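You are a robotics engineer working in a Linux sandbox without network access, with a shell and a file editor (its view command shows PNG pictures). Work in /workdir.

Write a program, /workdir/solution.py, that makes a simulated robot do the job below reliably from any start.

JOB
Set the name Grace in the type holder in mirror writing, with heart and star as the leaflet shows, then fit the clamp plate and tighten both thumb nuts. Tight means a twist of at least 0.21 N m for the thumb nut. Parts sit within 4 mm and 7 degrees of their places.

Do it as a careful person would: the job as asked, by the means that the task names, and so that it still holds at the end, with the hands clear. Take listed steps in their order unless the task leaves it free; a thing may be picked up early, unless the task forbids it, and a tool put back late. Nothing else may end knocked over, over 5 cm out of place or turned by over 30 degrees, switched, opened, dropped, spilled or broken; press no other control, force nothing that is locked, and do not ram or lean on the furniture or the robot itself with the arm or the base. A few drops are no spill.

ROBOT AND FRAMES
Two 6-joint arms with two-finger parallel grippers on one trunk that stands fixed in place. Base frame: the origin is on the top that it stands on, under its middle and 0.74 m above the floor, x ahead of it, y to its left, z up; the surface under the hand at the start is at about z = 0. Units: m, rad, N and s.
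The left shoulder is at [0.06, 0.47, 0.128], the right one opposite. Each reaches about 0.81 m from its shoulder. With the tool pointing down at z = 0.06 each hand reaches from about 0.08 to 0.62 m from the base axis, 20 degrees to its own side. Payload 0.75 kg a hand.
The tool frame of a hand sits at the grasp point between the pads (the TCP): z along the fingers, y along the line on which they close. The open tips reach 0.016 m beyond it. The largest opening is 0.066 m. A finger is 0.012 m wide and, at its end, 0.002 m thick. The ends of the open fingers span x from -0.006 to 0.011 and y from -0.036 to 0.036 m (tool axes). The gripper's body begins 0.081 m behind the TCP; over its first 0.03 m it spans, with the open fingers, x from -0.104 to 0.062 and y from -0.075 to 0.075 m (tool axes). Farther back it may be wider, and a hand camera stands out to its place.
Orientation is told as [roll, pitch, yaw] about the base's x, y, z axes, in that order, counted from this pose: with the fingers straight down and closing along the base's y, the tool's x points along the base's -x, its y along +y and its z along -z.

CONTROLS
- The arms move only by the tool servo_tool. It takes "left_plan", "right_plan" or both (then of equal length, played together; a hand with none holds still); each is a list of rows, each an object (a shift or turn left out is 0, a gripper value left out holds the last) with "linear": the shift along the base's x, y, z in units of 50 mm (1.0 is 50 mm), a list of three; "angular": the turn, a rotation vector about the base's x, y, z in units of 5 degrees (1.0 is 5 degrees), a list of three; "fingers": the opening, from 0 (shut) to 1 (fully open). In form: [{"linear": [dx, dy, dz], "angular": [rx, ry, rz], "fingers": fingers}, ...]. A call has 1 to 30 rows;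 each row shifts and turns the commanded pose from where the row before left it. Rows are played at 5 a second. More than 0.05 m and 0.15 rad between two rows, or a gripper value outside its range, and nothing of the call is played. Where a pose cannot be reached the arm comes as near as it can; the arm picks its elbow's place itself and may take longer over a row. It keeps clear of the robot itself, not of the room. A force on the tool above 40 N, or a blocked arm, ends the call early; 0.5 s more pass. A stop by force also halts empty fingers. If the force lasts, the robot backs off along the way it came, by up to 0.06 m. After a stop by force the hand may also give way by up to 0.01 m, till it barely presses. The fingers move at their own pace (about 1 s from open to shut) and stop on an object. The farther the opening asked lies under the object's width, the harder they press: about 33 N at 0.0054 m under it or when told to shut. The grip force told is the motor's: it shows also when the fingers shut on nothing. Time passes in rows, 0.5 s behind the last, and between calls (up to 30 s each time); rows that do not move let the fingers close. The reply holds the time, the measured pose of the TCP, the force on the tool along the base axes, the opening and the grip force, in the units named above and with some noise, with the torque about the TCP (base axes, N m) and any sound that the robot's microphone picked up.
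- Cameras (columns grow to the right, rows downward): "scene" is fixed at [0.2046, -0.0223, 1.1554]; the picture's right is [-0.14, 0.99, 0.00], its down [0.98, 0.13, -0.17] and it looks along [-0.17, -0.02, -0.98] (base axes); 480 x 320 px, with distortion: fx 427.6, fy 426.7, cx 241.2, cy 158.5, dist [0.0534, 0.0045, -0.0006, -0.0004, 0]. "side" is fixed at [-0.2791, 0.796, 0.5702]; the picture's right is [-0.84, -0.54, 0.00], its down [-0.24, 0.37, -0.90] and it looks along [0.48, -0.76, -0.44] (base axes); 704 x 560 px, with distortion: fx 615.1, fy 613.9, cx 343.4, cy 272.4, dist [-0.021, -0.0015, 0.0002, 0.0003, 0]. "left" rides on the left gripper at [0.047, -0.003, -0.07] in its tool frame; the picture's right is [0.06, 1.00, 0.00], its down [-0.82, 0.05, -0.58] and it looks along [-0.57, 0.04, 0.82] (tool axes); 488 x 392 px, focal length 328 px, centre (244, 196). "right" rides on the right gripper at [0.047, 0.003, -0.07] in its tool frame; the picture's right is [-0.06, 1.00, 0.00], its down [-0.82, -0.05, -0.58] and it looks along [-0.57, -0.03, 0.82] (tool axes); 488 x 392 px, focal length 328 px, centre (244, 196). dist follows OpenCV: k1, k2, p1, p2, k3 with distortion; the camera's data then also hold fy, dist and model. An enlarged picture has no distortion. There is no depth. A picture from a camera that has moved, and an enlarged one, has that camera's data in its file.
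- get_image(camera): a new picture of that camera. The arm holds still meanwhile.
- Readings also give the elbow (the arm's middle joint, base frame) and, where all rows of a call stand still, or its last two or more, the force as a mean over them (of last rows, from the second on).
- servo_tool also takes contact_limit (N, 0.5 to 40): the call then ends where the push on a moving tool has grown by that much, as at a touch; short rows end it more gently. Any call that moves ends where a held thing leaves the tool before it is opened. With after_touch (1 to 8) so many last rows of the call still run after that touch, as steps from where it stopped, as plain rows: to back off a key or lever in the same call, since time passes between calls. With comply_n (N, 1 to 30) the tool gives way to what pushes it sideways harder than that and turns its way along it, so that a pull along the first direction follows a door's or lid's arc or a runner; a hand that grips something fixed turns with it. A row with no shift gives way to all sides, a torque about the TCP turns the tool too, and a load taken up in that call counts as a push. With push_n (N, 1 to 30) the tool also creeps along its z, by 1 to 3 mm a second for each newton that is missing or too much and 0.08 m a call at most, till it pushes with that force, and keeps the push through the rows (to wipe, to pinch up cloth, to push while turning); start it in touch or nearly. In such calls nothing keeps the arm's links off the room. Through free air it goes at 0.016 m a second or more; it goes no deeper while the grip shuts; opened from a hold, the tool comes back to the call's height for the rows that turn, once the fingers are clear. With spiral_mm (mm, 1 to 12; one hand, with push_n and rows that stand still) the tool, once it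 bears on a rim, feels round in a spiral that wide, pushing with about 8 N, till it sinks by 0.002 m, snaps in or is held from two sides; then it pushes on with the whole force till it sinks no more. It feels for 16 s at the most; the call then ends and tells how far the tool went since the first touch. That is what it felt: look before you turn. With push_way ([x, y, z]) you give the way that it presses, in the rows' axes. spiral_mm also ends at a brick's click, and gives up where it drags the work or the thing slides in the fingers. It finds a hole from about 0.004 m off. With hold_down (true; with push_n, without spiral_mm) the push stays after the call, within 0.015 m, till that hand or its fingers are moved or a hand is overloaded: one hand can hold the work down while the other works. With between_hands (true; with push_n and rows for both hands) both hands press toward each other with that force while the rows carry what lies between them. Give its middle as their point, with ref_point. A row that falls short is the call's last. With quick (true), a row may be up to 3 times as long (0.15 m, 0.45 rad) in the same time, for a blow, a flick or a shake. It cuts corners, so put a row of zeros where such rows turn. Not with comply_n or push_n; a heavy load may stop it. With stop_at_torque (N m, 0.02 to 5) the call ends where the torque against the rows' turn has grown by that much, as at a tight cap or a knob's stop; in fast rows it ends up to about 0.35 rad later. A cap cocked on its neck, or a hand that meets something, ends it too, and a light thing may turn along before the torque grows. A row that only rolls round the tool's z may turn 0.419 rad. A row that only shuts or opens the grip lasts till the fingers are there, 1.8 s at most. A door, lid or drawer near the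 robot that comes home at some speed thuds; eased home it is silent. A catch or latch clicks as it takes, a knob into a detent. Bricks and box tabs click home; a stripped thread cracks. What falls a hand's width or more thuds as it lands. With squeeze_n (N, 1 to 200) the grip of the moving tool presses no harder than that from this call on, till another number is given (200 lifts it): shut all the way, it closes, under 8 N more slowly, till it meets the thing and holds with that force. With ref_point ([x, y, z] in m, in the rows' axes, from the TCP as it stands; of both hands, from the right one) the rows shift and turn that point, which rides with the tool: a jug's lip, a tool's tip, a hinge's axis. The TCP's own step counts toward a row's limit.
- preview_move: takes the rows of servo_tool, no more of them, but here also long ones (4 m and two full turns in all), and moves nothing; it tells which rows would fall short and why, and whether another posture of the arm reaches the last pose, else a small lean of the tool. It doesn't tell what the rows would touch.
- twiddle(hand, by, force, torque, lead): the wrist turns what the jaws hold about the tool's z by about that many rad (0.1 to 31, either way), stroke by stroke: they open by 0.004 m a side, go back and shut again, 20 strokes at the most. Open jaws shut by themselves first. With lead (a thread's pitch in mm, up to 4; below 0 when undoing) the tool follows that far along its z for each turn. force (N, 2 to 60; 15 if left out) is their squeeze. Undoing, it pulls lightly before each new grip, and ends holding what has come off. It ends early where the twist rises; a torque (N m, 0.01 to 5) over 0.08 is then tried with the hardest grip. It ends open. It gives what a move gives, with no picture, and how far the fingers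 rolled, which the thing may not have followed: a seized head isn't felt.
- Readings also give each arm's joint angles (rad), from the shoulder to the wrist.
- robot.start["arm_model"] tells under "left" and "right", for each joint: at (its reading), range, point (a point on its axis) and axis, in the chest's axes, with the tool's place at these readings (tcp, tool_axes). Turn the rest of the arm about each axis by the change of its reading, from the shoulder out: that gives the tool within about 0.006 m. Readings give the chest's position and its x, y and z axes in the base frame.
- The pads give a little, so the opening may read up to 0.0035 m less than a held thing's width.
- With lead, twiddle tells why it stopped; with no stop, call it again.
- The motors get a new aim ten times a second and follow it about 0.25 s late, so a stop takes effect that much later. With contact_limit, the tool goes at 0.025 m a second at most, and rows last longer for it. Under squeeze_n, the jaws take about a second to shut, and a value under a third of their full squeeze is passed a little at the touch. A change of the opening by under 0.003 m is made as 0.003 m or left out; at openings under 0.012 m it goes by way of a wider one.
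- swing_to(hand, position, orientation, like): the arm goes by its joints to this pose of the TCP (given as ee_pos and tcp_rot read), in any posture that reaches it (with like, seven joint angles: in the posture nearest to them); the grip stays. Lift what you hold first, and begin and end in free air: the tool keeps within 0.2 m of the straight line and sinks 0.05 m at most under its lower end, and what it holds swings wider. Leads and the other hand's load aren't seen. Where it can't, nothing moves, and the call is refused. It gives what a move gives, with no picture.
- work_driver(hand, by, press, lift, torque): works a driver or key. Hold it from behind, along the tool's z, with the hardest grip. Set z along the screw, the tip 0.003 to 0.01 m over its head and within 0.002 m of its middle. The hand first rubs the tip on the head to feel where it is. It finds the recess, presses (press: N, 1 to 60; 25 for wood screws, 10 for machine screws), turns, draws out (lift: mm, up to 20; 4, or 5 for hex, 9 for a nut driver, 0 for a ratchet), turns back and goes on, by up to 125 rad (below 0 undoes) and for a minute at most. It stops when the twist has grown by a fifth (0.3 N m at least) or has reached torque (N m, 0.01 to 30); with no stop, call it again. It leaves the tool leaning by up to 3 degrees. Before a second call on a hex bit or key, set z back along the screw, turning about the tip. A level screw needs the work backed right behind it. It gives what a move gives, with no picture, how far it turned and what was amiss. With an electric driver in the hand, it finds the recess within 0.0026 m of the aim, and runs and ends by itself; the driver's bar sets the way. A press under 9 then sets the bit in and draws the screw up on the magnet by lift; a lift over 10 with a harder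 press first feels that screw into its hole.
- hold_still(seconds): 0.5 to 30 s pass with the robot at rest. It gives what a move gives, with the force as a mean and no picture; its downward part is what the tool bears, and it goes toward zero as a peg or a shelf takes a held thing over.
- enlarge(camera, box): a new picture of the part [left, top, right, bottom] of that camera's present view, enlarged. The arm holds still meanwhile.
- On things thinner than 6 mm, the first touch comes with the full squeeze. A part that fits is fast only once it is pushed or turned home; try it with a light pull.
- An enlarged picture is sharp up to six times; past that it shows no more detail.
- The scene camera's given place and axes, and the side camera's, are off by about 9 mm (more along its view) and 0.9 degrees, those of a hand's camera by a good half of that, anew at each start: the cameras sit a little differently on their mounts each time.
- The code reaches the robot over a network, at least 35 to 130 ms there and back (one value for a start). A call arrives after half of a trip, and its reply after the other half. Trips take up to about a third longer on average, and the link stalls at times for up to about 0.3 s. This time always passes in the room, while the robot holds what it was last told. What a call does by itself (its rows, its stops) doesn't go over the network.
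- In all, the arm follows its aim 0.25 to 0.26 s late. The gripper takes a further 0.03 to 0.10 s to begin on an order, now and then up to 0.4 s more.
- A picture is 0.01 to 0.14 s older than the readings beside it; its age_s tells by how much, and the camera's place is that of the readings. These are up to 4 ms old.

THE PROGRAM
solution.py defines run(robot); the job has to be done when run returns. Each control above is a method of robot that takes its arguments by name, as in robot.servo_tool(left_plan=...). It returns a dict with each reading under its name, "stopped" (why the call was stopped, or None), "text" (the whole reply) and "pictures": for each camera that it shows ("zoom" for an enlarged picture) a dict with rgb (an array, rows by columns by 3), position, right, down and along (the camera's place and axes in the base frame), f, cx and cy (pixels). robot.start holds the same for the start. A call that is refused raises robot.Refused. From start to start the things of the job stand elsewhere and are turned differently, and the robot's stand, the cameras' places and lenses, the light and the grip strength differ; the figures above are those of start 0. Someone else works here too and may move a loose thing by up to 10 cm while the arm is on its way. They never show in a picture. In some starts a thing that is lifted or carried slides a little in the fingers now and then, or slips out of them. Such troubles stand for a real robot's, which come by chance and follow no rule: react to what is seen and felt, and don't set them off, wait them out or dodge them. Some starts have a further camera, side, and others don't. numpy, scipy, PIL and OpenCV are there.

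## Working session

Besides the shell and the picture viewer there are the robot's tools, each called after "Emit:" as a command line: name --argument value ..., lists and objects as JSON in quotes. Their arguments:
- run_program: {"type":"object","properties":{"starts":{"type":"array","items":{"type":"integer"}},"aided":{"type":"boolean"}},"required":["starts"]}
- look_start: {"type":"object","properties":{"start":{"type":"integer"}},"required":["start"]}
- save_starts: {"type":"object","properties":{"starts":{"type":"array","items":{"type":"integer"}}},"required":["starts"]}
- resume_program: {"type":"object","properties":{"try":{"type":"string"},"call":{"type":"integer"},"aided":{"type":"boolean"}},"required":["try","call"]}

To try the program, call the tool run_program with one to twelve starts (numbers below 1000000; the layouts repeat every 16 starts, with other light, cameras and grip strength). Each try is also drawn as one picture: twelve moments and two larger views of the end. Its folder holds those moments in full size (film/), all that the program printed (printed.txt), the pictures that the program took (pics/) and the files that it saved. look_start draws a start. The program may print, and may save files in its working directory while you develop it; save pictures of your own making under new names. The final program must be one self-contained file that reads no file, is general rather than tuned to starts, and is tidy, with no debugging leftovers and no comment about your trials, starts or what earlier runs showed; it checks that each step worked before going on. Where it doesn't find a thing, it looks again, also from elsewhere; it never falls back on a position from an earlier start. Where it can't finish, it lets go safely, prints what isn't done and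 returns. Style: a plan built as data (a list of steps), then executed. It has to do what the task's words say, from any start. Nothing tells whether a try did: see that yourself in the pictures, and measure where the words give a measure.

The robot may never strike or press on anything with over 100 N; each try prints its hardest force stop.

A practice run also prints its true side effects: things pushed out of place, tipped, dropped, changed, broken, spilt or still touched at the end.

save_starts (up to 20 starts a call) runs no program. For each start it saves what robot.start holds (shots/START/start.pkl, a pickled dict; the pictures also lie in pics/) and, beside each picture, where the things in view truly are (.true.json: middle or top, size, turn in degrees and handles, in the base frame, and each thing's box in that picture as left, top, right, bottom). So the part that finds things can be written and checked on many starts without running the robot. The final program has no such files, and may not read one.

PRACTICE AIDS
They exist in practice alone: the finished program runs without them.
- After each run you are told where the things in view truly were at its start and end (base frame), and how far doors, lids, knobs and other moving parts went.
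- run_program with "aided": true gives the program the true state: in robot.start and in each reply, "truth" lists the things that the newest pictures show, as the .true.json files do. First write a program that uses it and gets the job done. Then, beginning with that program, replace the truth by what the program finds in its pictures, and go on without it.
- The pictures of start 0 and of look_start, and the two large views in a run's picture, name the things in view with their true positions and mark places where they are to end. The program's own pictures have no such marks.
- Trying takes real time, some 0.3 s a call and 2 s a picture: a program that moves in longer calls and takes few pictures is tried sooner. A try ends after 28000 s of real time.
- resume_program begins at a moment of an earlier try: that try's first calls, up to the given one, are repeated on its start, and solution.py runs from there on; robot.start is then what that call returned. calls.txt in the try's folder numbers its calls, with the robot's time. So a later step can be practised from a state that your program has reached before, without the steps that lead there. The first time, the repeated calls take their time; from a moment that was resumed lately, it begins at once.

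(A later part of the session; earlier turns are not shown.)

View /workdir/tmp/a.png

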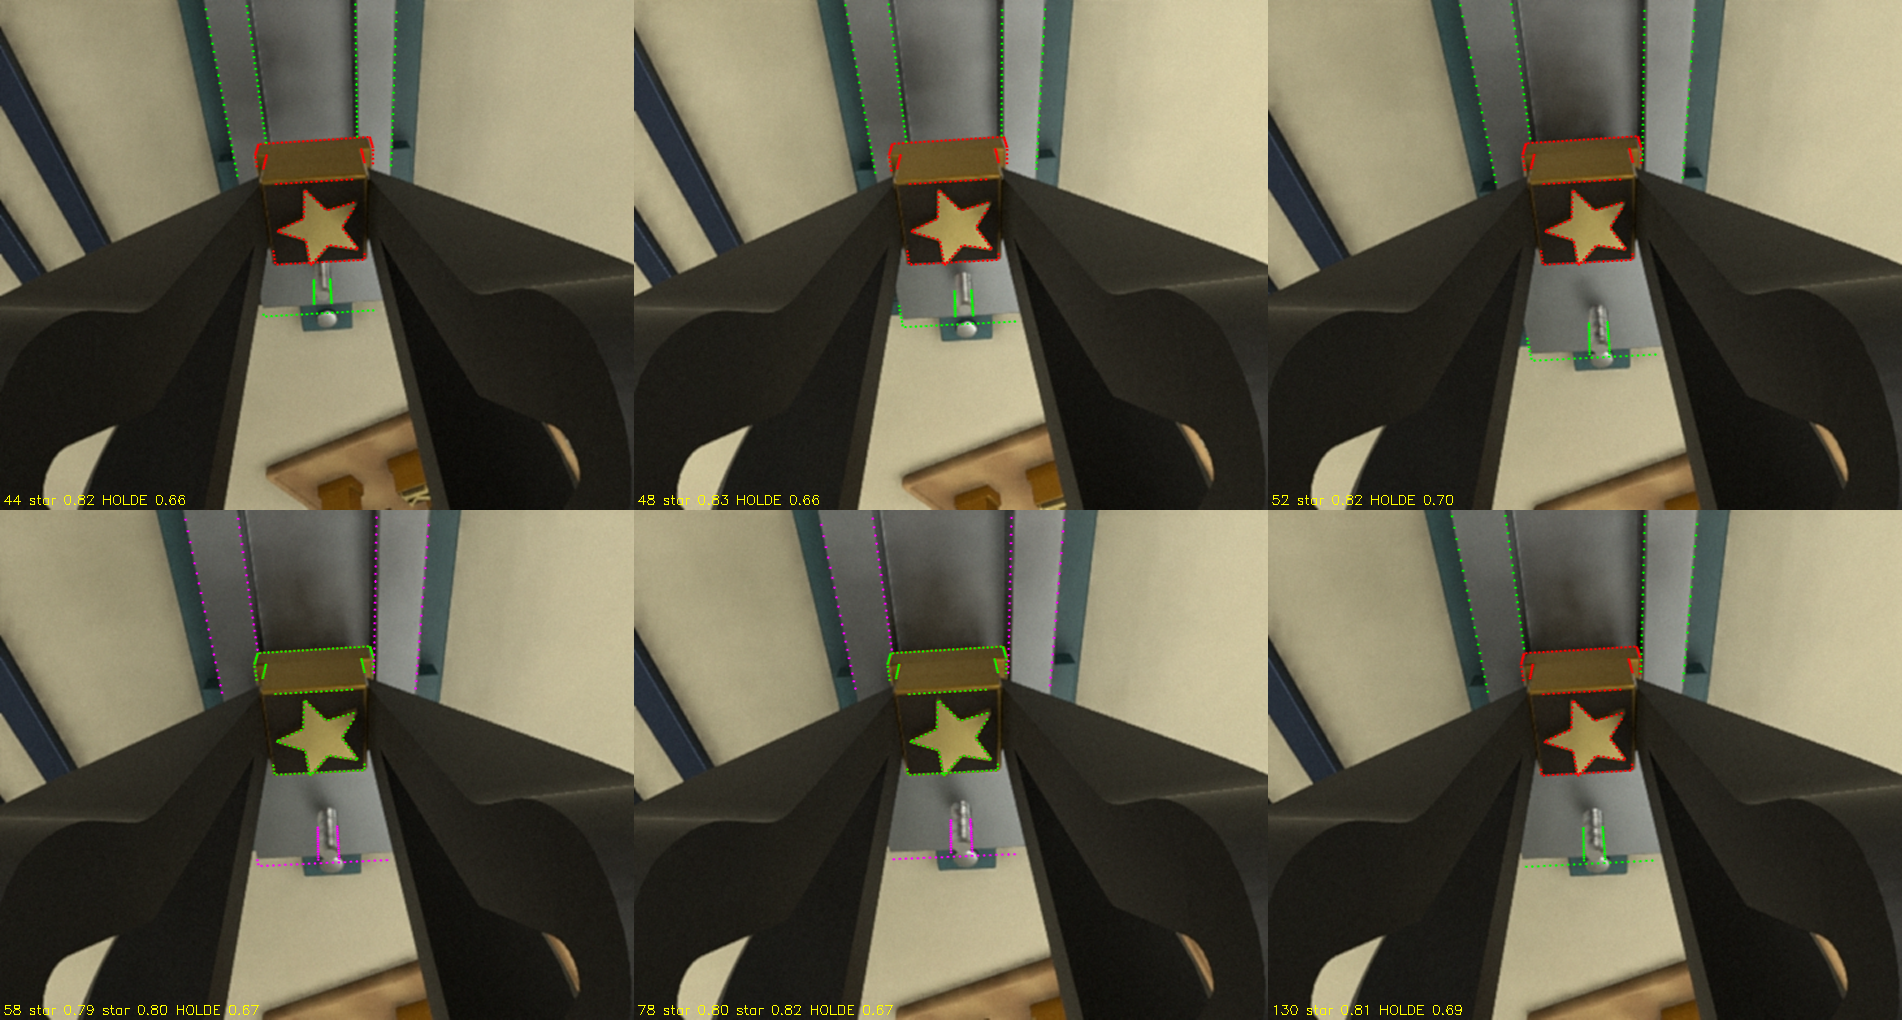

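```bash
cd /workdir && wc -l src/*.py && cat src/80_job.py
```

```text
   80 src/10_geometry.py
   86 src/20_shapes.py
  167 src/30_vision.py
  117 src/40_parts.py
   86 src/50_map.py
  205 src/60_arm.py
  139 src/70_survey.py
  492 src/80_job.py
 1372 total


# ------------------------------------------------------------------ handling things

ROW = ["star", "E", "C", "A", "R", "G", "heart"]
STUDS = {"far nut": -STUD_OFFSET, "near nut": STUD_OFFSET}
SHAPES = {**TYPES, "holder": HOLDER, "plate": PLATE, "stud": STUD, **dict.fromkeys(STUDS, NUT)}
HALF_TURN = spin(Z, math.pi)
TRAVEL_LEVEL, FIRM_TOUCH = 58 * MM, 13

# How a thing is taken: its width and height, the fingers' opening, the height of their tips, the place of its middle
# along the tool's x, and the turns about its own z at which it is the same to the fingers.
Grip = namedtuple("Grip", "width height opening tips ahead turns")
GRIPS = {
    **dict.fromkeys(TYPES, Grip(TYPE_BODY, TYPE_HEIGHT, 40 * MM, 11.5 * MM, MM, [np.eye(4), HALF_TURN])),
    **dict.fromkeys(STUDS, Grip(2 * NUT_RADIUS, NUT_HEIGHT, 44 * MM, 3 * MM, 0.5 * MM,
                                [spin(Z, k * 20 * DEG) for k in range(18)])),
    "plate": Grip(PLATE_SIZE[1], PLATE_HEIGHT, 54 * MM, 0.5 * MM, 2 * MM, [np.eye(4), HALF_TURN]),
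}

# Where the table is looked at from: a camera, and the bearing of the arms, counted toward the middle.
OUTLOOKS = [("scene", -45), ("scene", -80), ("right", 20), ("right", 60), ("right", 100), ("left", 50), ("left", 90)]


def grasp_of(name, lean=0.0):
    """The tool's pose in the frame of a thing that it takes, leaning about the line on which the fingers close."""
    grip = GRIPS[name]
    middle = shift(z=(grip.tips + grip.height) / 2)
    upright = DOWN @ shift(x=-grip.ahead, z=-FINGER_TIP - grip.tips)
    return shift(13 * MM * lean, 0, 4 * MM * abs(lean)) @ middle @ spin(Y, lean) @ invert(middle) @ upright


def within(miss, xyz, rpy):
    return (abs(miss) <= np.sqrt(np.diag(spread(xyz, rpy)))).all()


class Hands:
    """Finds, takes, carries and puts down things. `known` are those whose place on the map is believed,
    `placed` those that are in the holder."""

    def __init__(self, robot):
        self.robot, self.world = robot, Map()
        self.arms = self.left, self.right = [Arm(robot, self.world, side) for side in ("left", "right")]
        self.world.enter(("scene", "mount"), spread(12, 0.9))
        self.known, self.placed, self.room = set(), [], 0.0

    # -------------------------------------------------------------- seeing

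    def survey(self, *names):
        """Look over the table, from one place after another, till these things are known."""
        for camera, bearing in OUTLOOKS:
            if self.known.issuperset(names):
                return
            for arm in self.arms:
                self.park(arm, bearing * DEG, 0.2)
            if camera == "scene":
                view = View(self.robot.get_image(camera=camera)["pictures"][camera])
                sight = Sight(view, camera, view.told, {"mount": np.eye(6)}, np.eye(4))
            else:
                sight = getattr(self, camera).look()
            pose = self.world.camera(sight)
            self.take_in(Chart(enlargements(self.robot, camera, sight.view, pose), pose), sight)
        if not self.known.issuperset(names):
            raise Trouble("cannot find " + ", ".join(sorted(set(names) - self.known)))

    def take_in(self, chart, sight):
        """Enter in the map what the chart shows of the things that are not known."""
        poses = self.world.poses
        nuts = [nut for nut in chart.nuts()
                if all(math.dist(nut[:3, 3], poses[name][:3, 3]) > 25 * MM for name in self.known & set(STUDS))]
        found = {**chart.types(), **dict(zip(["holder"], chart.holders())), **dict(zip(["plate"], chart.plates())),
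                 **dict(zip([name for name in STUDS if name not in self.known], nuts))}
        if sight.sensor == "scene":
            found["spot"], self.room = chart.free_spot([arm.shoulder for arm in self.arms])
            self.known.discard("spot")
        for name in sorted(set(found) - self.known):
            doubt = spread((0, 0, 5), (14, 3, 0)) if name == "plate" else spread((0, 0, 0.3), (0.1, 0.1, 0))
            self.world.sighted(name, sight, found[name], doubt)
            self.known.add(name)

    def screens(self, arm, sight, name):
        """The things that may hide part of the named one."""
        eye = invert(self.world.camera(sight))
        others = {other: eye @ self.world.poses[other] for other in ["holder"] + self.placed}
        if arm.load:
            others[arm.load] = invert(arm.mount) @ arm.hold
        return [(SHAPES[other], pose) for other, pose in others.items() if other != name]

    def see(self, arm, sight, name):
        """Find the thing in this picture and enter that in the map. Tells whether it was there."""
        guess, doubt, _ = self.world.expect(name, sight)
        screens = self.screens(arm, sight, name)
        found = locate(SHAPES[name], sight.view, guess, doubt, screens)
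        if found.share < 0.55 or found.count < 20:
            return False
        if name in TYPES and doubt[0, 0] + doubt[1, 1] > (4 * MM) ** 2:
            if any(fit(other, sight.view, guess, doubt, screens, start=found.pose).share > found.share + 0.04
                   for other in TYPES.values()):
                return False
        self.world.learn(name, sight, found)
        return True

    def see_load(self, arm, sight):
        """Find how the load sits between the fingers. Tells whether it is there."""
        guess, axes, best = invert(arm.mount) @ arm.hold, np.kron(np.eye(2), arm.hold[:3, :3]), None
        for slack in (0.4, 2.5):
            doubt = axes.T @ spread(np.multiply((1, 0.5, 1), slack), (1, 2 * slack + 1, slack + 1)) @ axes
            found = locate(SHAPES[arm.load], sight.view, guess, doubt, self.screens(arm, sight, arm.load))
            best = found if best is None or found.share > best.share + 0.1 else best
            if best.share > 0.8:
                break
        if best.share > 0.55:
            arm.hold = arm.mount @ best.pose
        return best.share > 0.55

    def watch(self, arm, marks):
        """Take a picture and find the load and the marks in it. At least one of the marks has to show."""
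        sight = arm.look()
        if arm.load and not self.see_load(arm, sight):
            raise Trouble(f"{arm.load} is not seen in the hand")
        for slack in (0, 3):
            self.world.loosen((arm.side, "local"), spread(slack, slack / 6))
            if any([self.see(arm, sight, name) for name in marks]) or not marks:
                return
        if marks[0] not in self.placed:
            self.known.discard(marks[0])
        raise Trouble(f"{marks[0]} is not where it was")

    # -------------------------------------------------------------- moving

    def route(self, arm, pose):
        """The way to a pose of the tool: up, inward, round the shoulder, outward and down."""
        hanging = abs(arm.hold[2, 3]) + 0.1 * SHAPES[arm.load].radius if arm.load else FINGER_TIP
        start, end = (arm.polar(shift(z=max(0, TRAVEL_LEVEL + hanging - at[2, 3])) @ at) for at in (arm.pose, pose))
        trunk = arm.polar(np.eye(4))[1]
        crossing = (start[1] - trunk) * (end[1] - trunk) < 0
        between = []
        if crossing or abs(end[1] - start[1]) > 25 * DEG:
            radius = np.clip(min(start[0], end[0]), 0.2, 0.27 if crossing else REACH)
            between = [np.r_[radius, at[1], max(start[2], end[2]), at[3:]] for at in (start, end)]
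        return [arm.from_polar(polar) for polar in (start, *between, end)] + [pose]

    def travel(self, arm, pose, opening=None):
        arm.move(*self.route(arm, pose), opening=opening)

    def park(self, arm, bearing=50 * DEG, height=0.12):
        """Draw the hand in to its shoulder, at a bearing that is counted toward the middle."""
        inward = -np.sign(arm.shoulder[1])
        pose = arm.from_polar(np.array([0.21, inward * bearing, height, 0, 0, 0]))
        if math.dist(pose[:3, 3], arm.pose[:3, 3]) > 20 * MM:
            self.travel(arm, pose)

    def go(self, arm, anchor, goal, marks, **options):
        """Move the load, or the empty tool, to a pose in the anchor's frame, and look. Gives the miss."""
        arm.move(self.world.poses[anchor] @ goal @ invert(arm.hold), **{"pace": SLOW, **options})
        self.watch(arm, marks)
        return gap(goal, invert(self.world.poses[anchor]) @ arm.pose @ arm.hold)

    def steer(self, arm, anchor, goal, marks, xyz, rpy):
        """Go there and correct, till the miss is within so many millimetres and degrees or hardly more."""
        sag = arm.sag
        for tries in range(7):
            miss = self.go(arm, anchor, goal, marks)
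            if within(miss / (1 + 0.25 * tries), xyz, rpy):
                return
            if np.linalg.norm(miss[:3]) > 2.5 * MM and (arm.force > FIRM_TOUCH or tries > 3):
< truncated lines 214-226 >
...------------------------- taking and putting down

    def approach(self, arm, name, grasp, marks):
        """Bring the open fingers round a thing, with the tool at `grasp` in its frame."""
        world, grip = self.world, GRIPS[name]
        clear = grip.height - grip.tips + 5 * MM
        looks = [(20 * MM, 110 * MM)] * (arm.doubt(name, world.poses[name] @ grasp) > 8 * MM) + [(0, 45 * MM)]
        for back, height in looks:
            self.travel(arm, world.poses[name] @ grasp @ shift(back, 0, -clear - height), grip.opening)
            self.watch(arm, marks)
        uphill = world.poses[name][2, 1]
        grasp = shift(0, 5 * MM * uphill, 2.5 * MM * abs(uphill)) @ grasp
        self.steer(arm, name, grasp @ shift(z=-clear), marks, (2, 2, 3), 2)
        self.steer(arm, name, grasp, marks, 1.2, 1.5)

    def close_on(self, arm, name):
        """Shut the fingers. Tells whether they stopped at the thing's width; if not, they open again."""
        arm.grip(0)
        held = -4.5 * MM < arm.opening - GRIPS[name].width < 1.5 * MM
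        if not held:
            arm.grip(GRIPS[name].opening)
        return held

    def pick(self, arm, name, turns, leans):
        """Take a thing in one of these ways. Tells whether any of them was in reach."""
        for lean in leans:
            grasps = [turn @ grasp_of(name, lean * DEG) for turn in turns]
            index = self.easiest(arm, [self.world.poses[name] @ grasp for grasp in grasps])
            if index is not None:
                break
        else:
            return False
        self.approach(arm, name, grasps[index], [name])
        hold = invert(arm.pose) @ self.world.poses[name]
        if not self.close_on(arm, name):
            raise Trouble(f"the fingers did not close on {name}")
        arm.load, arm.hold = name, shift(y=-hold[1, 3]) @ hold
        arm.move(shift(z=10 * MM) @ arm.pose, pace=SLOW)
        self.watch(arm, [])
        return True

    def release(self, arm, pose, doubt):
        """Let go of the load, which is then expected at this pose, and lift the hand."""
        name = arm.load
        arm.grip(GRIPS[name].width + 11 * MM)
        arm.load, arm.hold = None, np.eye(4)
        self.world.put(name, pose, doubt)
        arm.move(shift(z=30 * MM) @ arm.pose, pace=2 * SLOW)

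    def put_down(self, arm):
        """Stand the load on the free spot, turned as it will be in the holder, and draw the hand back."""
        name = arm.load
        if self.room < SHAPES[name].radius + 12 * MM:
            raise Trouble(f"there is no room to put {name} down")
        spots = [self.world.poses["spot"] @ turn for turn in GRIPS[name].turns]
        spots = spots[:1] if name in TYPES and self.easiest(arm, [spots[0] @ invert(arm.hold)]) == 0 else spots
        spot = spots[self.easiest(arm, [spot @ invert(arm.hold) for spot in spots]) or 0]
        self.travel(arm, shift(z=12 * MM) @ spot @ invert(arm.hold))
        self.watch(arm, [])
        for depth in np.array([3, 7, 11]) * MM:
            arm.move(shift(z=-depth) @ spot @ invert(arm.hold), pace=SLOW, touching=True)
            x, y, z = (arm.pose @ arm.hold)[:3, 3]
            if z > 2.5 * MM - depth:
                break
        self.release(arm, level((x, y, 0), yaw_of(spot)), spread((3, 3, 0.2), (0.1, 0.1, 3)))
        self.park(arm)

    def fetch(self, name):
        """Get a thing into the right hand, held as it is to be fitted. What that hand cannot take so
        goes to the free spot first."""
        turns = GRIPS[name].turns
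        fitting = [HALF_TURN] if name in TYPES else turns, (0, -20, 20) if name == "plate" else (0,)
        if self.left.load:
            self.put_down(self.left)
        if self.right.load == name:
            return
        self.survey(name, "holder", "spot")
        self.park(self.left)
        if self.pick(self.right, name, *fitting):
            return
        self.park(self.right)
        for leans in ((0,), (20, -20)):
            for arm in self.arms:
                if self.pick(arm, name, turns, leans):
                    self.put_down(arm)
                    if self.pick(self.right, name, *fitting):
                        return
                    raise Trouble(f"{name} is out of reach where it was put")
        self.known.discard(name)
        raise Trouble(f"{name} is out of reach")

    def recover(self):
        """After trouble: find out what the hands still hold, and lift them."""
        for arm in self.arms:
            if arm.load and arm.opening < GRIPS[arm.load].width - 5 * MM:
                self.known.discard(arm.load)
                arm.load, arm.hold = None, np.eye(4)
            if not arm.load:
                arm.grip(max(arm.opening, 40 * MM))
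            arm.move(shift(z=np.clip(0.09 - arm.pose[2, 3], 0, 30 * MM)) @ arm.pose, pace=2 * SLOW)


# ------------------------------------------------------------------ the job

# Where a part is aimed at one try after another, in parts of its play.
NUDGES = [(0, 0), (0, 0), (1, 0), (-1, 0), (0, -1), (0, 1), (0, 0), (1, -1), (-1, 1), (-1, -1), (1, 1), (0, 0)]

# The fingertips' height over the holder while they turn a nut, one stroke, and the part of it by which the hand
# is already turned when it sets a nut on its stud, so that the camera has the row in view.
TURNING_LEVEL, STROKE, ASKEW = 10.5 * MM, 160 * DEG, 90 * DEG
THREAD_START, PITCH = 11.7 * MM, MM
SNUG, TIGHT = 0.1, 0.31


class Job(Hands):
    def prepare(self, _):
        for bearing in (-45, -70, -20):
            for arm in self.arms:
                self.park(arm, bearing * DEG, 0.2)
            if all([arm.calibrate() for arm in self.arms]):
                return
        raise Trouble("the hand cameras do not show the fingers")

    def in_holder(self, name):
        return invert(self.world.poses["holder"]) @ self.world.poses[name]

    def facing(self, goal):
        """The goal for the load, turned so that the camera is on the side of the handle."""
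        arm = self.right
        return max((goal @ turn for turn in GRIPS[arm.load].turns), key=lambda pose: (pose @ invert(arm.hold))[0, 0])

    def hover(self, goal, marks):
        """Carry the load to a pose over the holder, and look."""
        self.survey("holder")
        self.travel(self.right, self.world.poses["holder"] @ goal @ invert(self.right.hold))
        self.watch(self.right, marks)

    def sinks(self, aim, marks, depth):
        """Lower the load by `depth` from a pose. Tells whether it went about half of that way or more."""
        miss = self.go(self.right, "holder", shift(z=-depth) @ aim, marks, pace=SLOW / 2, touching=True)
        return miss[2] < 0.58 * depth

    def enter(self, entry, marks, play, depths):
        """Lower the load from the pose at which it meets its rim or stud to one depth after another."""
        arm = self.right
        for nudge in NUDGES:
            aim = shift(*np.multiply(nudge, play) * MM) @ entry
            self.steer(arm, "holder", shift(z=2 * MM) @ aim, marks, (*np.maximum(play, 0.6), 1.2), (1.5, 1.5, 0.8))
            if all(self.sinks(aim, marks, depth * MM) for depth in depths):
                return
        raise Trouble(f"{arm.load} does not go in")

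    def check(self, name, goal, marks, xyz, rpy):
        """See that a part that was let go of sits where it should."""
        self.watch(self.right, marks)
        self.watch(self.right, [name])
        if not within(gap(goal, self.in_holder(name)), xyz, rpy):
            raise Trouble(f"{name} does not sit right")
        self.placed.append(name)

    def set_type(self, name):
        """Lower a type into the slot and slide it up to the one before it."""
        arm, end = self.right, -SLOT_SIZE[0] / 2
        if self.placed:
            end = self.in_holder(self.placed[-1])[0, 3] + TYPES[self.placed[-1]].width / 2
        goal, marks = shift(end + TYPES[name].width / 2, 0, -SLOT_DEPTH), ["holder"] + self.placed[-2:]
        spare, play = (0.6 * MM, 0.5) if name == ROW[-1] else (3 * MM, 1.2)
        entry = shift(spare, 0, SLOT_DEPTH) @ goal
        self.fetch(name)
        self.hover(shift(7 * MM, 0, 26 * MM) @ entry, marks)
        self.steer(arm, "holder", shift(6 * MM, 0, 21 * MM) @ entry, marks, (2, 3, 4), 2)
        self.steer(arm, "holder", shift(4 * MM, 0, 7 * MM) @ entry, marks, 2, 2)
        self.enter(entry, marks, (play, 0.4), (4.7, 9))
        miss = self.go(arm, "holder", shift(-3 * MM, 1.5 * MM) @ goal, marks, pace=SLOW / 3, touching=True)
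        pose = self.world.poses["holder"] @ shift(miss[0] - 3 * MM, miss[1] + 1.5 * MM) @ goal
        self.release(arm, pose, spread((0.7, 0.7, 1), 1.5))
        self.check(name, goal, marks, (2.5, 2, 3.5), 5)

    def measure_row(self, _):
        """See from the side how the types stand between the slot's ends and the studs."""
        self.world.loosen("holder", spread((1.5, 0, 0.5), 0))
        for x in (-15 * MM, 15 * MM):
            self.hover(shift(x, 0, 120 * MM) @ spin(Z, 90 * DEG) @ DOWN, self.placed + ["holder"])

    def fit_plate(self, name):
        """Lower the plate over both studs and the types."""
        arm, marks = self.right, ROW[:5]
        self.fetch(name)
        goal = self.facing(np.eye(4))
        self.hover(shift(z=35 * MM) @ goal, marks)
        self.steer(arm, "holder", shift(z=STUD_HEIGHT + 6 * MM) @ goal, marks, 2, 1)
        self.enter(shift(z=STUD_HEIGHT) @ goal, marks, (0.7, 0.6), (3.4,))
        for y in np.array([1.5, 1, 0, 2, -1]) * MM:
            if self.go(arm, "holder", shift(0, y, 7 * MM) @ goal, marks, pace=SLOW / 2, touching=True)[2] < 3 * MM:
                break
        else:
            raise Trouble("the plate does not go over the types")
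        self.go(arm, "holder", shift(0, MM, MM) @ goal, marks, pace=SLOW / 2, touching=True)
        self.release(arm, self.world.poses["holder"] @ goal, spread((0.7, 0.7, 1.5), 0.7))
        self.check(name, goal, marks, (2.5, 2.5, 3.8), 2.5)

    def start_nut(self, name, marks):
        """Find the stud, set the nut on it and give it a first stroke."""
        arm, world = self.right, self.world
        self.fetch(name)
        askew = spin(Z, -ASKEW) @ self.facing(np.eye(4))
        aside = shift(STUDS[name], 12 * MM, STUD_HEIGHT + 20 * MM) @ askew
        self.hover(shift(z=10 * MM) @ aside, marks)
        world.put_on("holder", "stud", shift(STUDS[name]), spread((1.2, 0.8, 0.3), 0.1))
        self.steer(arm, "holder", aside, marks + ["stud"], 2, 2)
        entry = shift(*self.in_holder("stud")[:2, 3], STUD_HEIGHT) @ askew
        self.steer(arm, "holder", shift(z=7 * MM) @ entry, marks, 2, 2)
        self.enter(entry, marks, (0.6, 0.6), (3.4, 7.3))
        arm.load, arm.hold = None, np.eye(4)
        world.put_on("holder", name, shift(z=THREAD_START - STUD_HEIGHT) @ entry, spread((0.5, 0.5, 1), 1))
        self.placed.append(name)
        self.stroke(name, marks, SNUG, ASKEW)

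    def stroke(self, name, marks, torque, begun=0.0):
        """Turn the gripped nut, briskly while it runs free and in small steps once it bears, then open the fingers
        and turn them back. Tells whether the nut is down and has taken the torque."""
        arm, bears = self.right, False
        start = arm.aim[5] - begun
        arm.roll(8 * DEG)
        felt = [0.0] * 7 + [arm.torque]
        while arm.aim[5] < start + STROKE - DEG and not bears:
            if max(felt[-2:]) < SNUG:
                arm.roll(start + STROKE - arm.aim[5], stop_at_torque=SNUG)
                felt += [0.0, SNUG]
            else:
                arm.roll(np.clip((torque - arm.torque) / 0.02, 2, 8) * DEG)
                felt.append(arm.torque)
                bears = np.mean(felt[-3:]) >= torque or np.mean(felt[-8:]) >= 0.83 * torque
        cocked = bears and self.in_holder(name)[2, 3] > PLATE_HEIGHT + 3 * MM
        if cocked:
            arm.roll(start - arm.aim[5] - 40 * DEG)
        turn = arm.aim[5] - start - begun
        self.world.poses[name] = self.world.poses[name] @ spin(Z, -turn) @ shift(z=-PITCH * turn / (2 * math.pi))
        self.world.loosen(name, spread(0.25, (0.2, 0.2, 5)))
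        arm.grip(GRIPS[name].width + 11 * MM)
        sight = arm.look()
        for mark in marks:
            self.see(arm, sight, mark)
        arm.roll(start - arm.aim[5], quick=True)
        return bears and not cocked

    def turn_nut(self, name, torque):
        """Screw a nut down till it takes this torque."""
        arm, marks = self.right, (ROW[:2] if STUDS[name] < 0 else ROW[:-3:-1]) + ["plate"]
        grasp = shift(z=TURNING_LEVEL + FINGER_TIP) @ HALF_TURN @ DOWN
        if name not in self.placed:
            self.start_nut(name, marks)
        else:
            self.hover(shift(STUDS[name] + 40 * MM, 0, 40 * MM) @ grasp, marks)
            self.steer(arm, "holder", shift(STUDS[name], 0, 22 * MM) @ grasp, marks, (2, 2, 3), 2)
        for _ in range(24):
            axis = shift(*self.in_holder(name)[:2, 3]) @ grasp @ invert(arm.wrist)
            self.steer(arm, "holder", axis, marks + [name], (1.2, 1.2, 1.8), (1.2, 1.2, 5))
            if not self.close_on(arm, name):
                self.placed.remove(name)
                self.known.discard(name)
                raise Trouble(f"{name} is not on its stud")
            if self.stroke(name, marks, torque):
                arm.move(shift(z=30 * MM) @ arm.pose, pace=2 * SLOW)
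                return
        raise Trouble(f"{name} does not get tight")

    def screw_on(self, name):
        self.turn_nut(name, SNUG)

    def tighten(self, name):
        self.turn_nut(name, TIGHT)

    def leave(self, _):
        """Put down whatever is held and draw the hands back."""
        for arm in self.arms:
            if arm.load:
                self.put_down(arm)
            self.park(arm, height=0.2)


TRIES = 5
PLAN = [
    ("find the hand cameras' places", Job.prepare, None),
    *((f"set the type {name}", Job.set_type, name) for name in ROW[:-1]),
    ("measure the gap that is left", Job.measure_row, None),
    (f"set the type {ROW[-1]}", Job.set_type, ROW[-1]),
    ("measure the row", Job.measure_row, None),
    ("fit the clamp plate", Job.fit_plate, "plate"),
    *((f"screw on the {name}", Job.screw_on, name) for name in STUDS),
    *((f"tighten the {name}", Job.tighten, name) for name in STUDS),
]


def attempt(job, words, action, name):
    """Do one step, and try again after trouble. Tells whether it was done."""
    for tries in range(TRIES):
        try:
            if tries:
                job.recover()
            action(job, name)
            return True
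        except (Trouble, job.robot.Refused) as trouble:
            print(f"{words}: {trouble}")
    return False


def run(robot):
    job, steps = Job(robot), list(PLAN)
    while steps and attempt(job, *steps[0]):
        steps.pop(0)
    if not attempt(job, "clear the hands", Job.leave, None):
        steps.append(("clear the hands",))
    print("Not done: " + "; ".join(step[0] for step in steps) if steps else "Done.")
```

```bash
cd /workdir && cat src/70_survey.py src/50_map.py
```

```text
# ------------------------------------------------------------------ finding things on the table

CHART, CHART_SIZE = shift(0.2, 0, 24 * MM), (280, 420)
COARSE, FINE = 3 * MM, 0.75 * MM

# How things look from above: each area has its colour, its outline and the outline of what is left out of it.
SKETCHES = {
    "holder": [("red", oblong(70 * MM, 14 * MM) + (195 * MM, 0), None),
               ("teal", oblong(250 * MM, 68 * MM), oblong(*HOLDER_SIZE))],
    "plate": [("blue", oblong(*PLATE_SIZE), oblong(*PLATE_WINDOW)),
              ("not blue", oblong(120 * MM, 12 * MM), None),
              ("not blue", oblong(250 * MM, 62 * MM), oblong(*PLATE_SIZE))],
    "nut": [("black", ring(12 * MM), None), ("ground", ring(25 * MM), ring(18 * MM)),
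            ("not black", ring(22 * MM), ring(17 * MM))],
    "type": [("not ground", ring(9 * MM), None), ("ground", ring(31 * MM), ring(23 * MM))],
}


def enlargements(robot, camera, whole, pose):
    """Enlarged pictures that together show what the whole view, from this pose, holds of the working area."""
    size = np.array(whole.clear.shape[::-1])
    count = math.ceil(np.clip(pose[2, 3] / whole.focal / FINE, 3, 5))
    x, y = np.meshgrid(*(np.linspace(-0.47, 0.47, 24) * cells * COARSE for cells in CHART_SIZE))
    pixels = whole.project(apply(invert(pose) @ CHART, np.dstack([x, y, 0 * x]).reshape(-1, 3)))
    for tile in np.unique(pixels[whole.shows(pixels)] * count // size, axis=0):
        corners = np.clip(np.array([tile, tile + 1]) * size / count + [[-2], [2]], 0, size)
        yield View(robot.enlarge(camera=camera, box=corners.round().astype(int).ravel().tolist())["pictures"]["zoom"])


def paint(size, grain, outer, inner=None):
    """A square mask of the area between two outlines."""
    mask = np.zeros((size, size), np.uint8)
    for outline, value in ((outer, 255), (inner, 0)):
        if outline is not None:
            cv2.fillPoly(mask, [np.round((outline / grain + (size - 1) / 2) * 16).astype(np.int32)], value, shift=4)
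    return mask.astype(np.float32) / 255


def face_of(name):
    """A type's top as a small picture: the bright glyph on its dark ground, with a grey margin."""
    outline, *holes = TYPES[name].loops
    ground, glyph = (paint(192, FINE / 6, shape) for shape in (oblong(TYPES[name].width - MM, TYPE_BODY - MM), outline))
    face = 0.45 * (1 - ground) + glyph - sum(paint(192, FINE / 6, hole) for hole in holes)
    return cv2.GaussianBlur(cv2.resize(face, (32, 32), interpolation=cv2.INTER_AREA), (0, 0), 0.7)


class Chart:
    """Pictures taken from one camera pose, laid flat on the table, with a map for each kind of colour."""

    def __init__(self, views, camera):
        self.eye, size = camera[:3, 3], tuple(round(cells * COARSE / FINE) for cells in CHART_SIZE)
        self.image = np.zeros((*size[::-1], 3), np.float32)
        for view in views:
            image, clear = view.flatten(invert(camera) @ CHART, size, FINE)
            self.image[clear] = image[clear]
        logs = np.log(cv2.resize(self.image, CHART_SIZE, interpolation=cv2.INTER_AREA) + 8)
        colours = np.dstack([logs[..., 0] - logs[..., 1], logs[..., 2] - logs[..., 1], logs.mean(2)])
        self.places = self.place_of(np.dstack(np.meshgrid(*map(np.arange, CHART_SIZE))))
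        shown = colours[..., 2] > math.log(9)
        middle = colours[shown & (self.places[..., 0] < 0.35)]
        red, blue, light = np.moveaxis(colours - np.median(middle[middle[:, 2] >= np.median(middle[:, 2])], axis=0), 2, 0)
        kinds = {"table": (abs(red) < 0.06) & (blue > -0.08) & (blue < 0.045) & (light > -0.75),
                 "wood": (red > 0.09) & (red < 0.3) & (blue < -0.08) & (blue > -0.36) & (light > -0.9),
                 "red": (red > 0.45) & (blue > -0.15), "teal": (red < -0.16) & (blue < -0.9 * red),
                 "blue": (blue - red > 0.3) & (blue > 0.2) & (blue > -0.9 * red),
                 "black": (light < -0.85) & (blue > -0.03)}
        kinds["ground"] = kinds["table"] | kinds["wood"]
        kinds.update({"not " + kind: ~mask for kind, mask in kinds.items()})
        self.kinds = {kind: (mask & shown).astype(np.float32) for kind, mask in kinds.items()}

    @staticmethod
    def place_of(cells):
        flat = (np.asarray(cells) - (np.array(CHART_SIZE) - 1) / 2) * COARSE
        return apply(CHART, np.insert(flat, 2, 0, axis=-1))

    def share(self, kind, outer, inner, yaw=0.0):
        """For each cell, how much of this area round it has this kind of colour."""
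        turned = [None if outline is None else outline @ spin(Z, -yaw)[:2, :2] for outline in (outer, inner)]
        mask = paint(2 * math.ceil(abs(turned[0]).max() / COARSE) + 1, COARSE, *turned)
        return cv2.filter2D(self.kinds[kind], -1, mask / mask.sum(), borderType=cv2.BORDER_CONSTANT)

    def matches(self, sketch, yaws, least, most):
        """Cell and yaw of the best matches with a sketch."""
        scores = np.array([np.prod([self.share(*area, yaw) for area in SKETCHES[sketch]], axis=0) for yaw in yaws])
        best = scores.max(0)
        for _ in range(most):
            _, score, _, (column, row) = cv2.minMaxLoc(best)
            if score < least:
                return
            cv2.circle(best, (column, row), 8, 0, -1)
            yield np.array([column, row]), yaws[scores[:, row, column].argmax()]

    def stand(self, cell, yaw, floor, height):
        """The pose of a thing whose top, at this height over its floor, shows in this cell."""
        ray = self.place_of(cell) - self.eye
        return level(self.eye + ray * (floor + height - self.eye[2]) / ray[2] - height * Z, yaw)

    def floor_at(self, cell):
        column, row = np.round(cell).astype(int)
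        return CASE_FLOOR * (self.share("wood", ring(28 * MM), ring(18 * MM))[row, column] > 0.4)

    def holders(self):
        return [self.stand(*match, HOLDER_LEVEL, -10 * MM) for match in self.matches("holder", np.arange(180) * 2 * DEG, 0.2, 1)]

    def plates(self):
        return [self.stand(*match, 8 * MM, PLATE_HEIGHT) for match in self.matches("plate", np.arange(90) * 2 * DEG, 0.35, 1)]

    def nuts(self):
        return [self.stand(cell, 90 * DEG, self.floor_at(cell), NUT_HEIGHT - 3 * MM)
                for cell, _ in self.matches("nut", [0.0], 0.52, 2)]

    def types(self):
        """The pose of each type, told from the others by its glyph."""
        faces, bright, readings = {name: face_of(name) for name in TYPES}, self.image[..., :2].sum(2), []
        for cell, _ in self.matches("type", [0.0], 0.35, 24):
            tries = []
            for yaw in np.arange(72) * 5 * DEG:
                turn = spin(Z, yaw)[:2, :2]
                corner = (cell + 0.5) * COARSE / FINE - 0.5 - turn @ (31.5, 31.5)
                patch = cv2.warpAffine(bright, np.c_[turn, corner], (64, 64), flags=cv2.WARP_INVERSE_MAP | cv2.INTER_LINEAR)
                for name, face in faces.items():
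                    _, score, _, at = cv2.minMaxLoc(cv2.matchTemplate(patch, face, cv2.TM_CCOEFF_NORMED))
                    tries.append((score, name, yaw, cell + turn @ np.subtract(at, 16) * FINE / COARSE))
            readings.append(max(tries, key=lambda entry: entry[0]))
        self.readings = readings
        return {name: self.stand(cell, yaw, self.floor_at(cell), TYPE_HEIGHT)
                for score, name, yaw, cell in sorted(readings, key=lambda entry: entry[0]) if score > 0.7}

    def free_spot(self, shoulders):
        """The place on the bare table with most room that both arms reach well, and that room."""
        bare = cv2.medianBlur(self.kinds["table"].astype(np.uint8), 3)
        room = np.minimum(cv2.distanceTransform(bare, cv2.DIST_L2, 5) * COARSE,
                          np.linalg.norm(self.places[..., :2], axis=2) - 0.1)
        stretch = np.max([np.linalg.norm(self.places - shoulder, axis=2) for shoulder in shoulders], axis=0)
        merit = np.minimum(room, 65 * MM) - 0.1 * stretch - (stretch > REACH - 10 * MM) - (self.places[..., 0] < 0.1)
        row, column = np.unravel_index(merit.argmax(), merit.shape)
        return self.stand((column, row), -90 * DEG, 0, 0), room[row, column]


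# ------------------------------------------------------------------ the map

# A picture, who took it, where its carrier was read to be, how that reading errs, and the camera's pose on it.
Sight = namedtuple("Sight", "view sensor reading lever mount")


class Map:
    """One Kalman filter over the poses of the things and the errors of the arms and cameras that see them."""

    def __init__(self):
        self.slots, self.poses = {}, {}
        self.errors, self.covariance = np.zeros(0), np.zeros((0, 0))

    def enter(self, name, covariance):
        """Give an entry this uncertainty, untied from all the others."""
        if name not in self.slots:
            self.slots[name] = len(self.errors) + np.arange(len(covariance))
            self.errors = np.r_[self.errors, np.zeros(len(covariance))]
            self.covariance = block_diag(self.covariance, covariance)
        self.fade(name, 0, covariance)

    def fade(self, name, kept, covariance):
        slot = self.slots[name]
        self.errors[slot] *= kept
        self.covariance[slot] *= kept
        self.covariance[:, slot] *= kept
        self.covariance[np.ix_(slot, slot)] += (1 - kept ** 2) * covariance

    def loosen(self, name, covariance):
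        self.covariance[np.ix_(self.slots[name], self.slots[name])] += covariance

    def put(self, name, pose, doubt):
        self.poses[name] = pose
        self.enter(name, doubt)

    def put_on(self, base, name, offset, doubt):
        """Enter a thing by its pose on another one, whose uncertainty it shares."""
        self.put(name, self.poses[base] @ offset, doubt)
        carry, back = np.eye(len(self.errors)), invert(offset)
        lever = np.kron(np.eye(2), back[:3, :3])
        lever[:3, 3:] = np.cross(np.eye(3), back[:3, 3]) @ back[:3, :3]
        carry[np.ix_(self.slots[name], self.slots[base])] = lever
        self.covariance = carry @ self.covariance @ carry.T

    def error_of(self, sensor, lever):
        """How far the truth lies from a reading. The lever holds a matrix for each entry that it depends on."""
        return sum(matrix @ self.errors[self.slots[sensor, part]] for part, matrix in lever.items())

    def carrier(self, sight):
        return moved(sight.reading, self.error_of(sight.sensor, sight.lever))

    def camera(self, sight):
        return self.carrier(sight) @ sight.mount

    def expect(self, name, sight):
        """The thing's pose before the camera, its uncertainty, and how it depends on the entries."""
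        pose, carrier = self.poses[name], self.carrier(sight)
        along = np.kron(np.eye(2), pose[:3, :3].T)
        along[:3, 3:] = pose[:3, :3].T @ np.cross(np.eye(3), carrier[:3, 3] - pose[:3, 3])
        slope = np.zeros((6, len(self.errors)))
        slope[:, self.slots[name]] = np.eye(6)
        for part, matrix in sight.lever.items():
            slope[:, self.slots[sight.sensor, part]] = -along @ matrix
        doubt = slope @ self.covariance @ slope.T + spread(0.1, 0.15)
        return invert(carrier @ sight.mount) @ pose, doubt, slope

    def sighted(self, name, sight, pose, doubt):
        """Enter a thing anew of which a picture shows only the direction and the yaw."""
        camera = self.camera(sight)
        ray = unit(apply(invert(pose), camera[:3, 3]))
        information = block_diag((np.eye(3) - np.outer(ray, ray)) / (2.5 * MM) ** 2, np.diag([0, 0, 1 / (2.5 * DEG) ** 2]))
        self.put(name, pose, doubt + spread((200, 200, 0), (0, 0, 30)))
        self.learn(name, sight, Fit(invert(camera) @ pose, 1.0, 0, information))

    def learn(self, name, sight, found):
        """Take in a fit that was made with the expected pose and its uncertainty."""
        guess, doubt, slope = self.expect(name, sight)
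        tie = self.covariance @ slope.T
        self.errors += tie @ np.linalg.solve(doubt, untwist(invert(guess) @ found.pose))
        self.covariance -= tie @ np.linalg.solve(np.eye(6) + found.information @ doubt, found.information) @ tie.T
        self.covariance = (self.covariance + self.covariance.T) / 2
        for thing in self.poses:
            self.poses[thing] = self.poses[thing] @ twist(self.errors[self.slots[thing]])
            self.errors[self.slots[thing]] = 0
```

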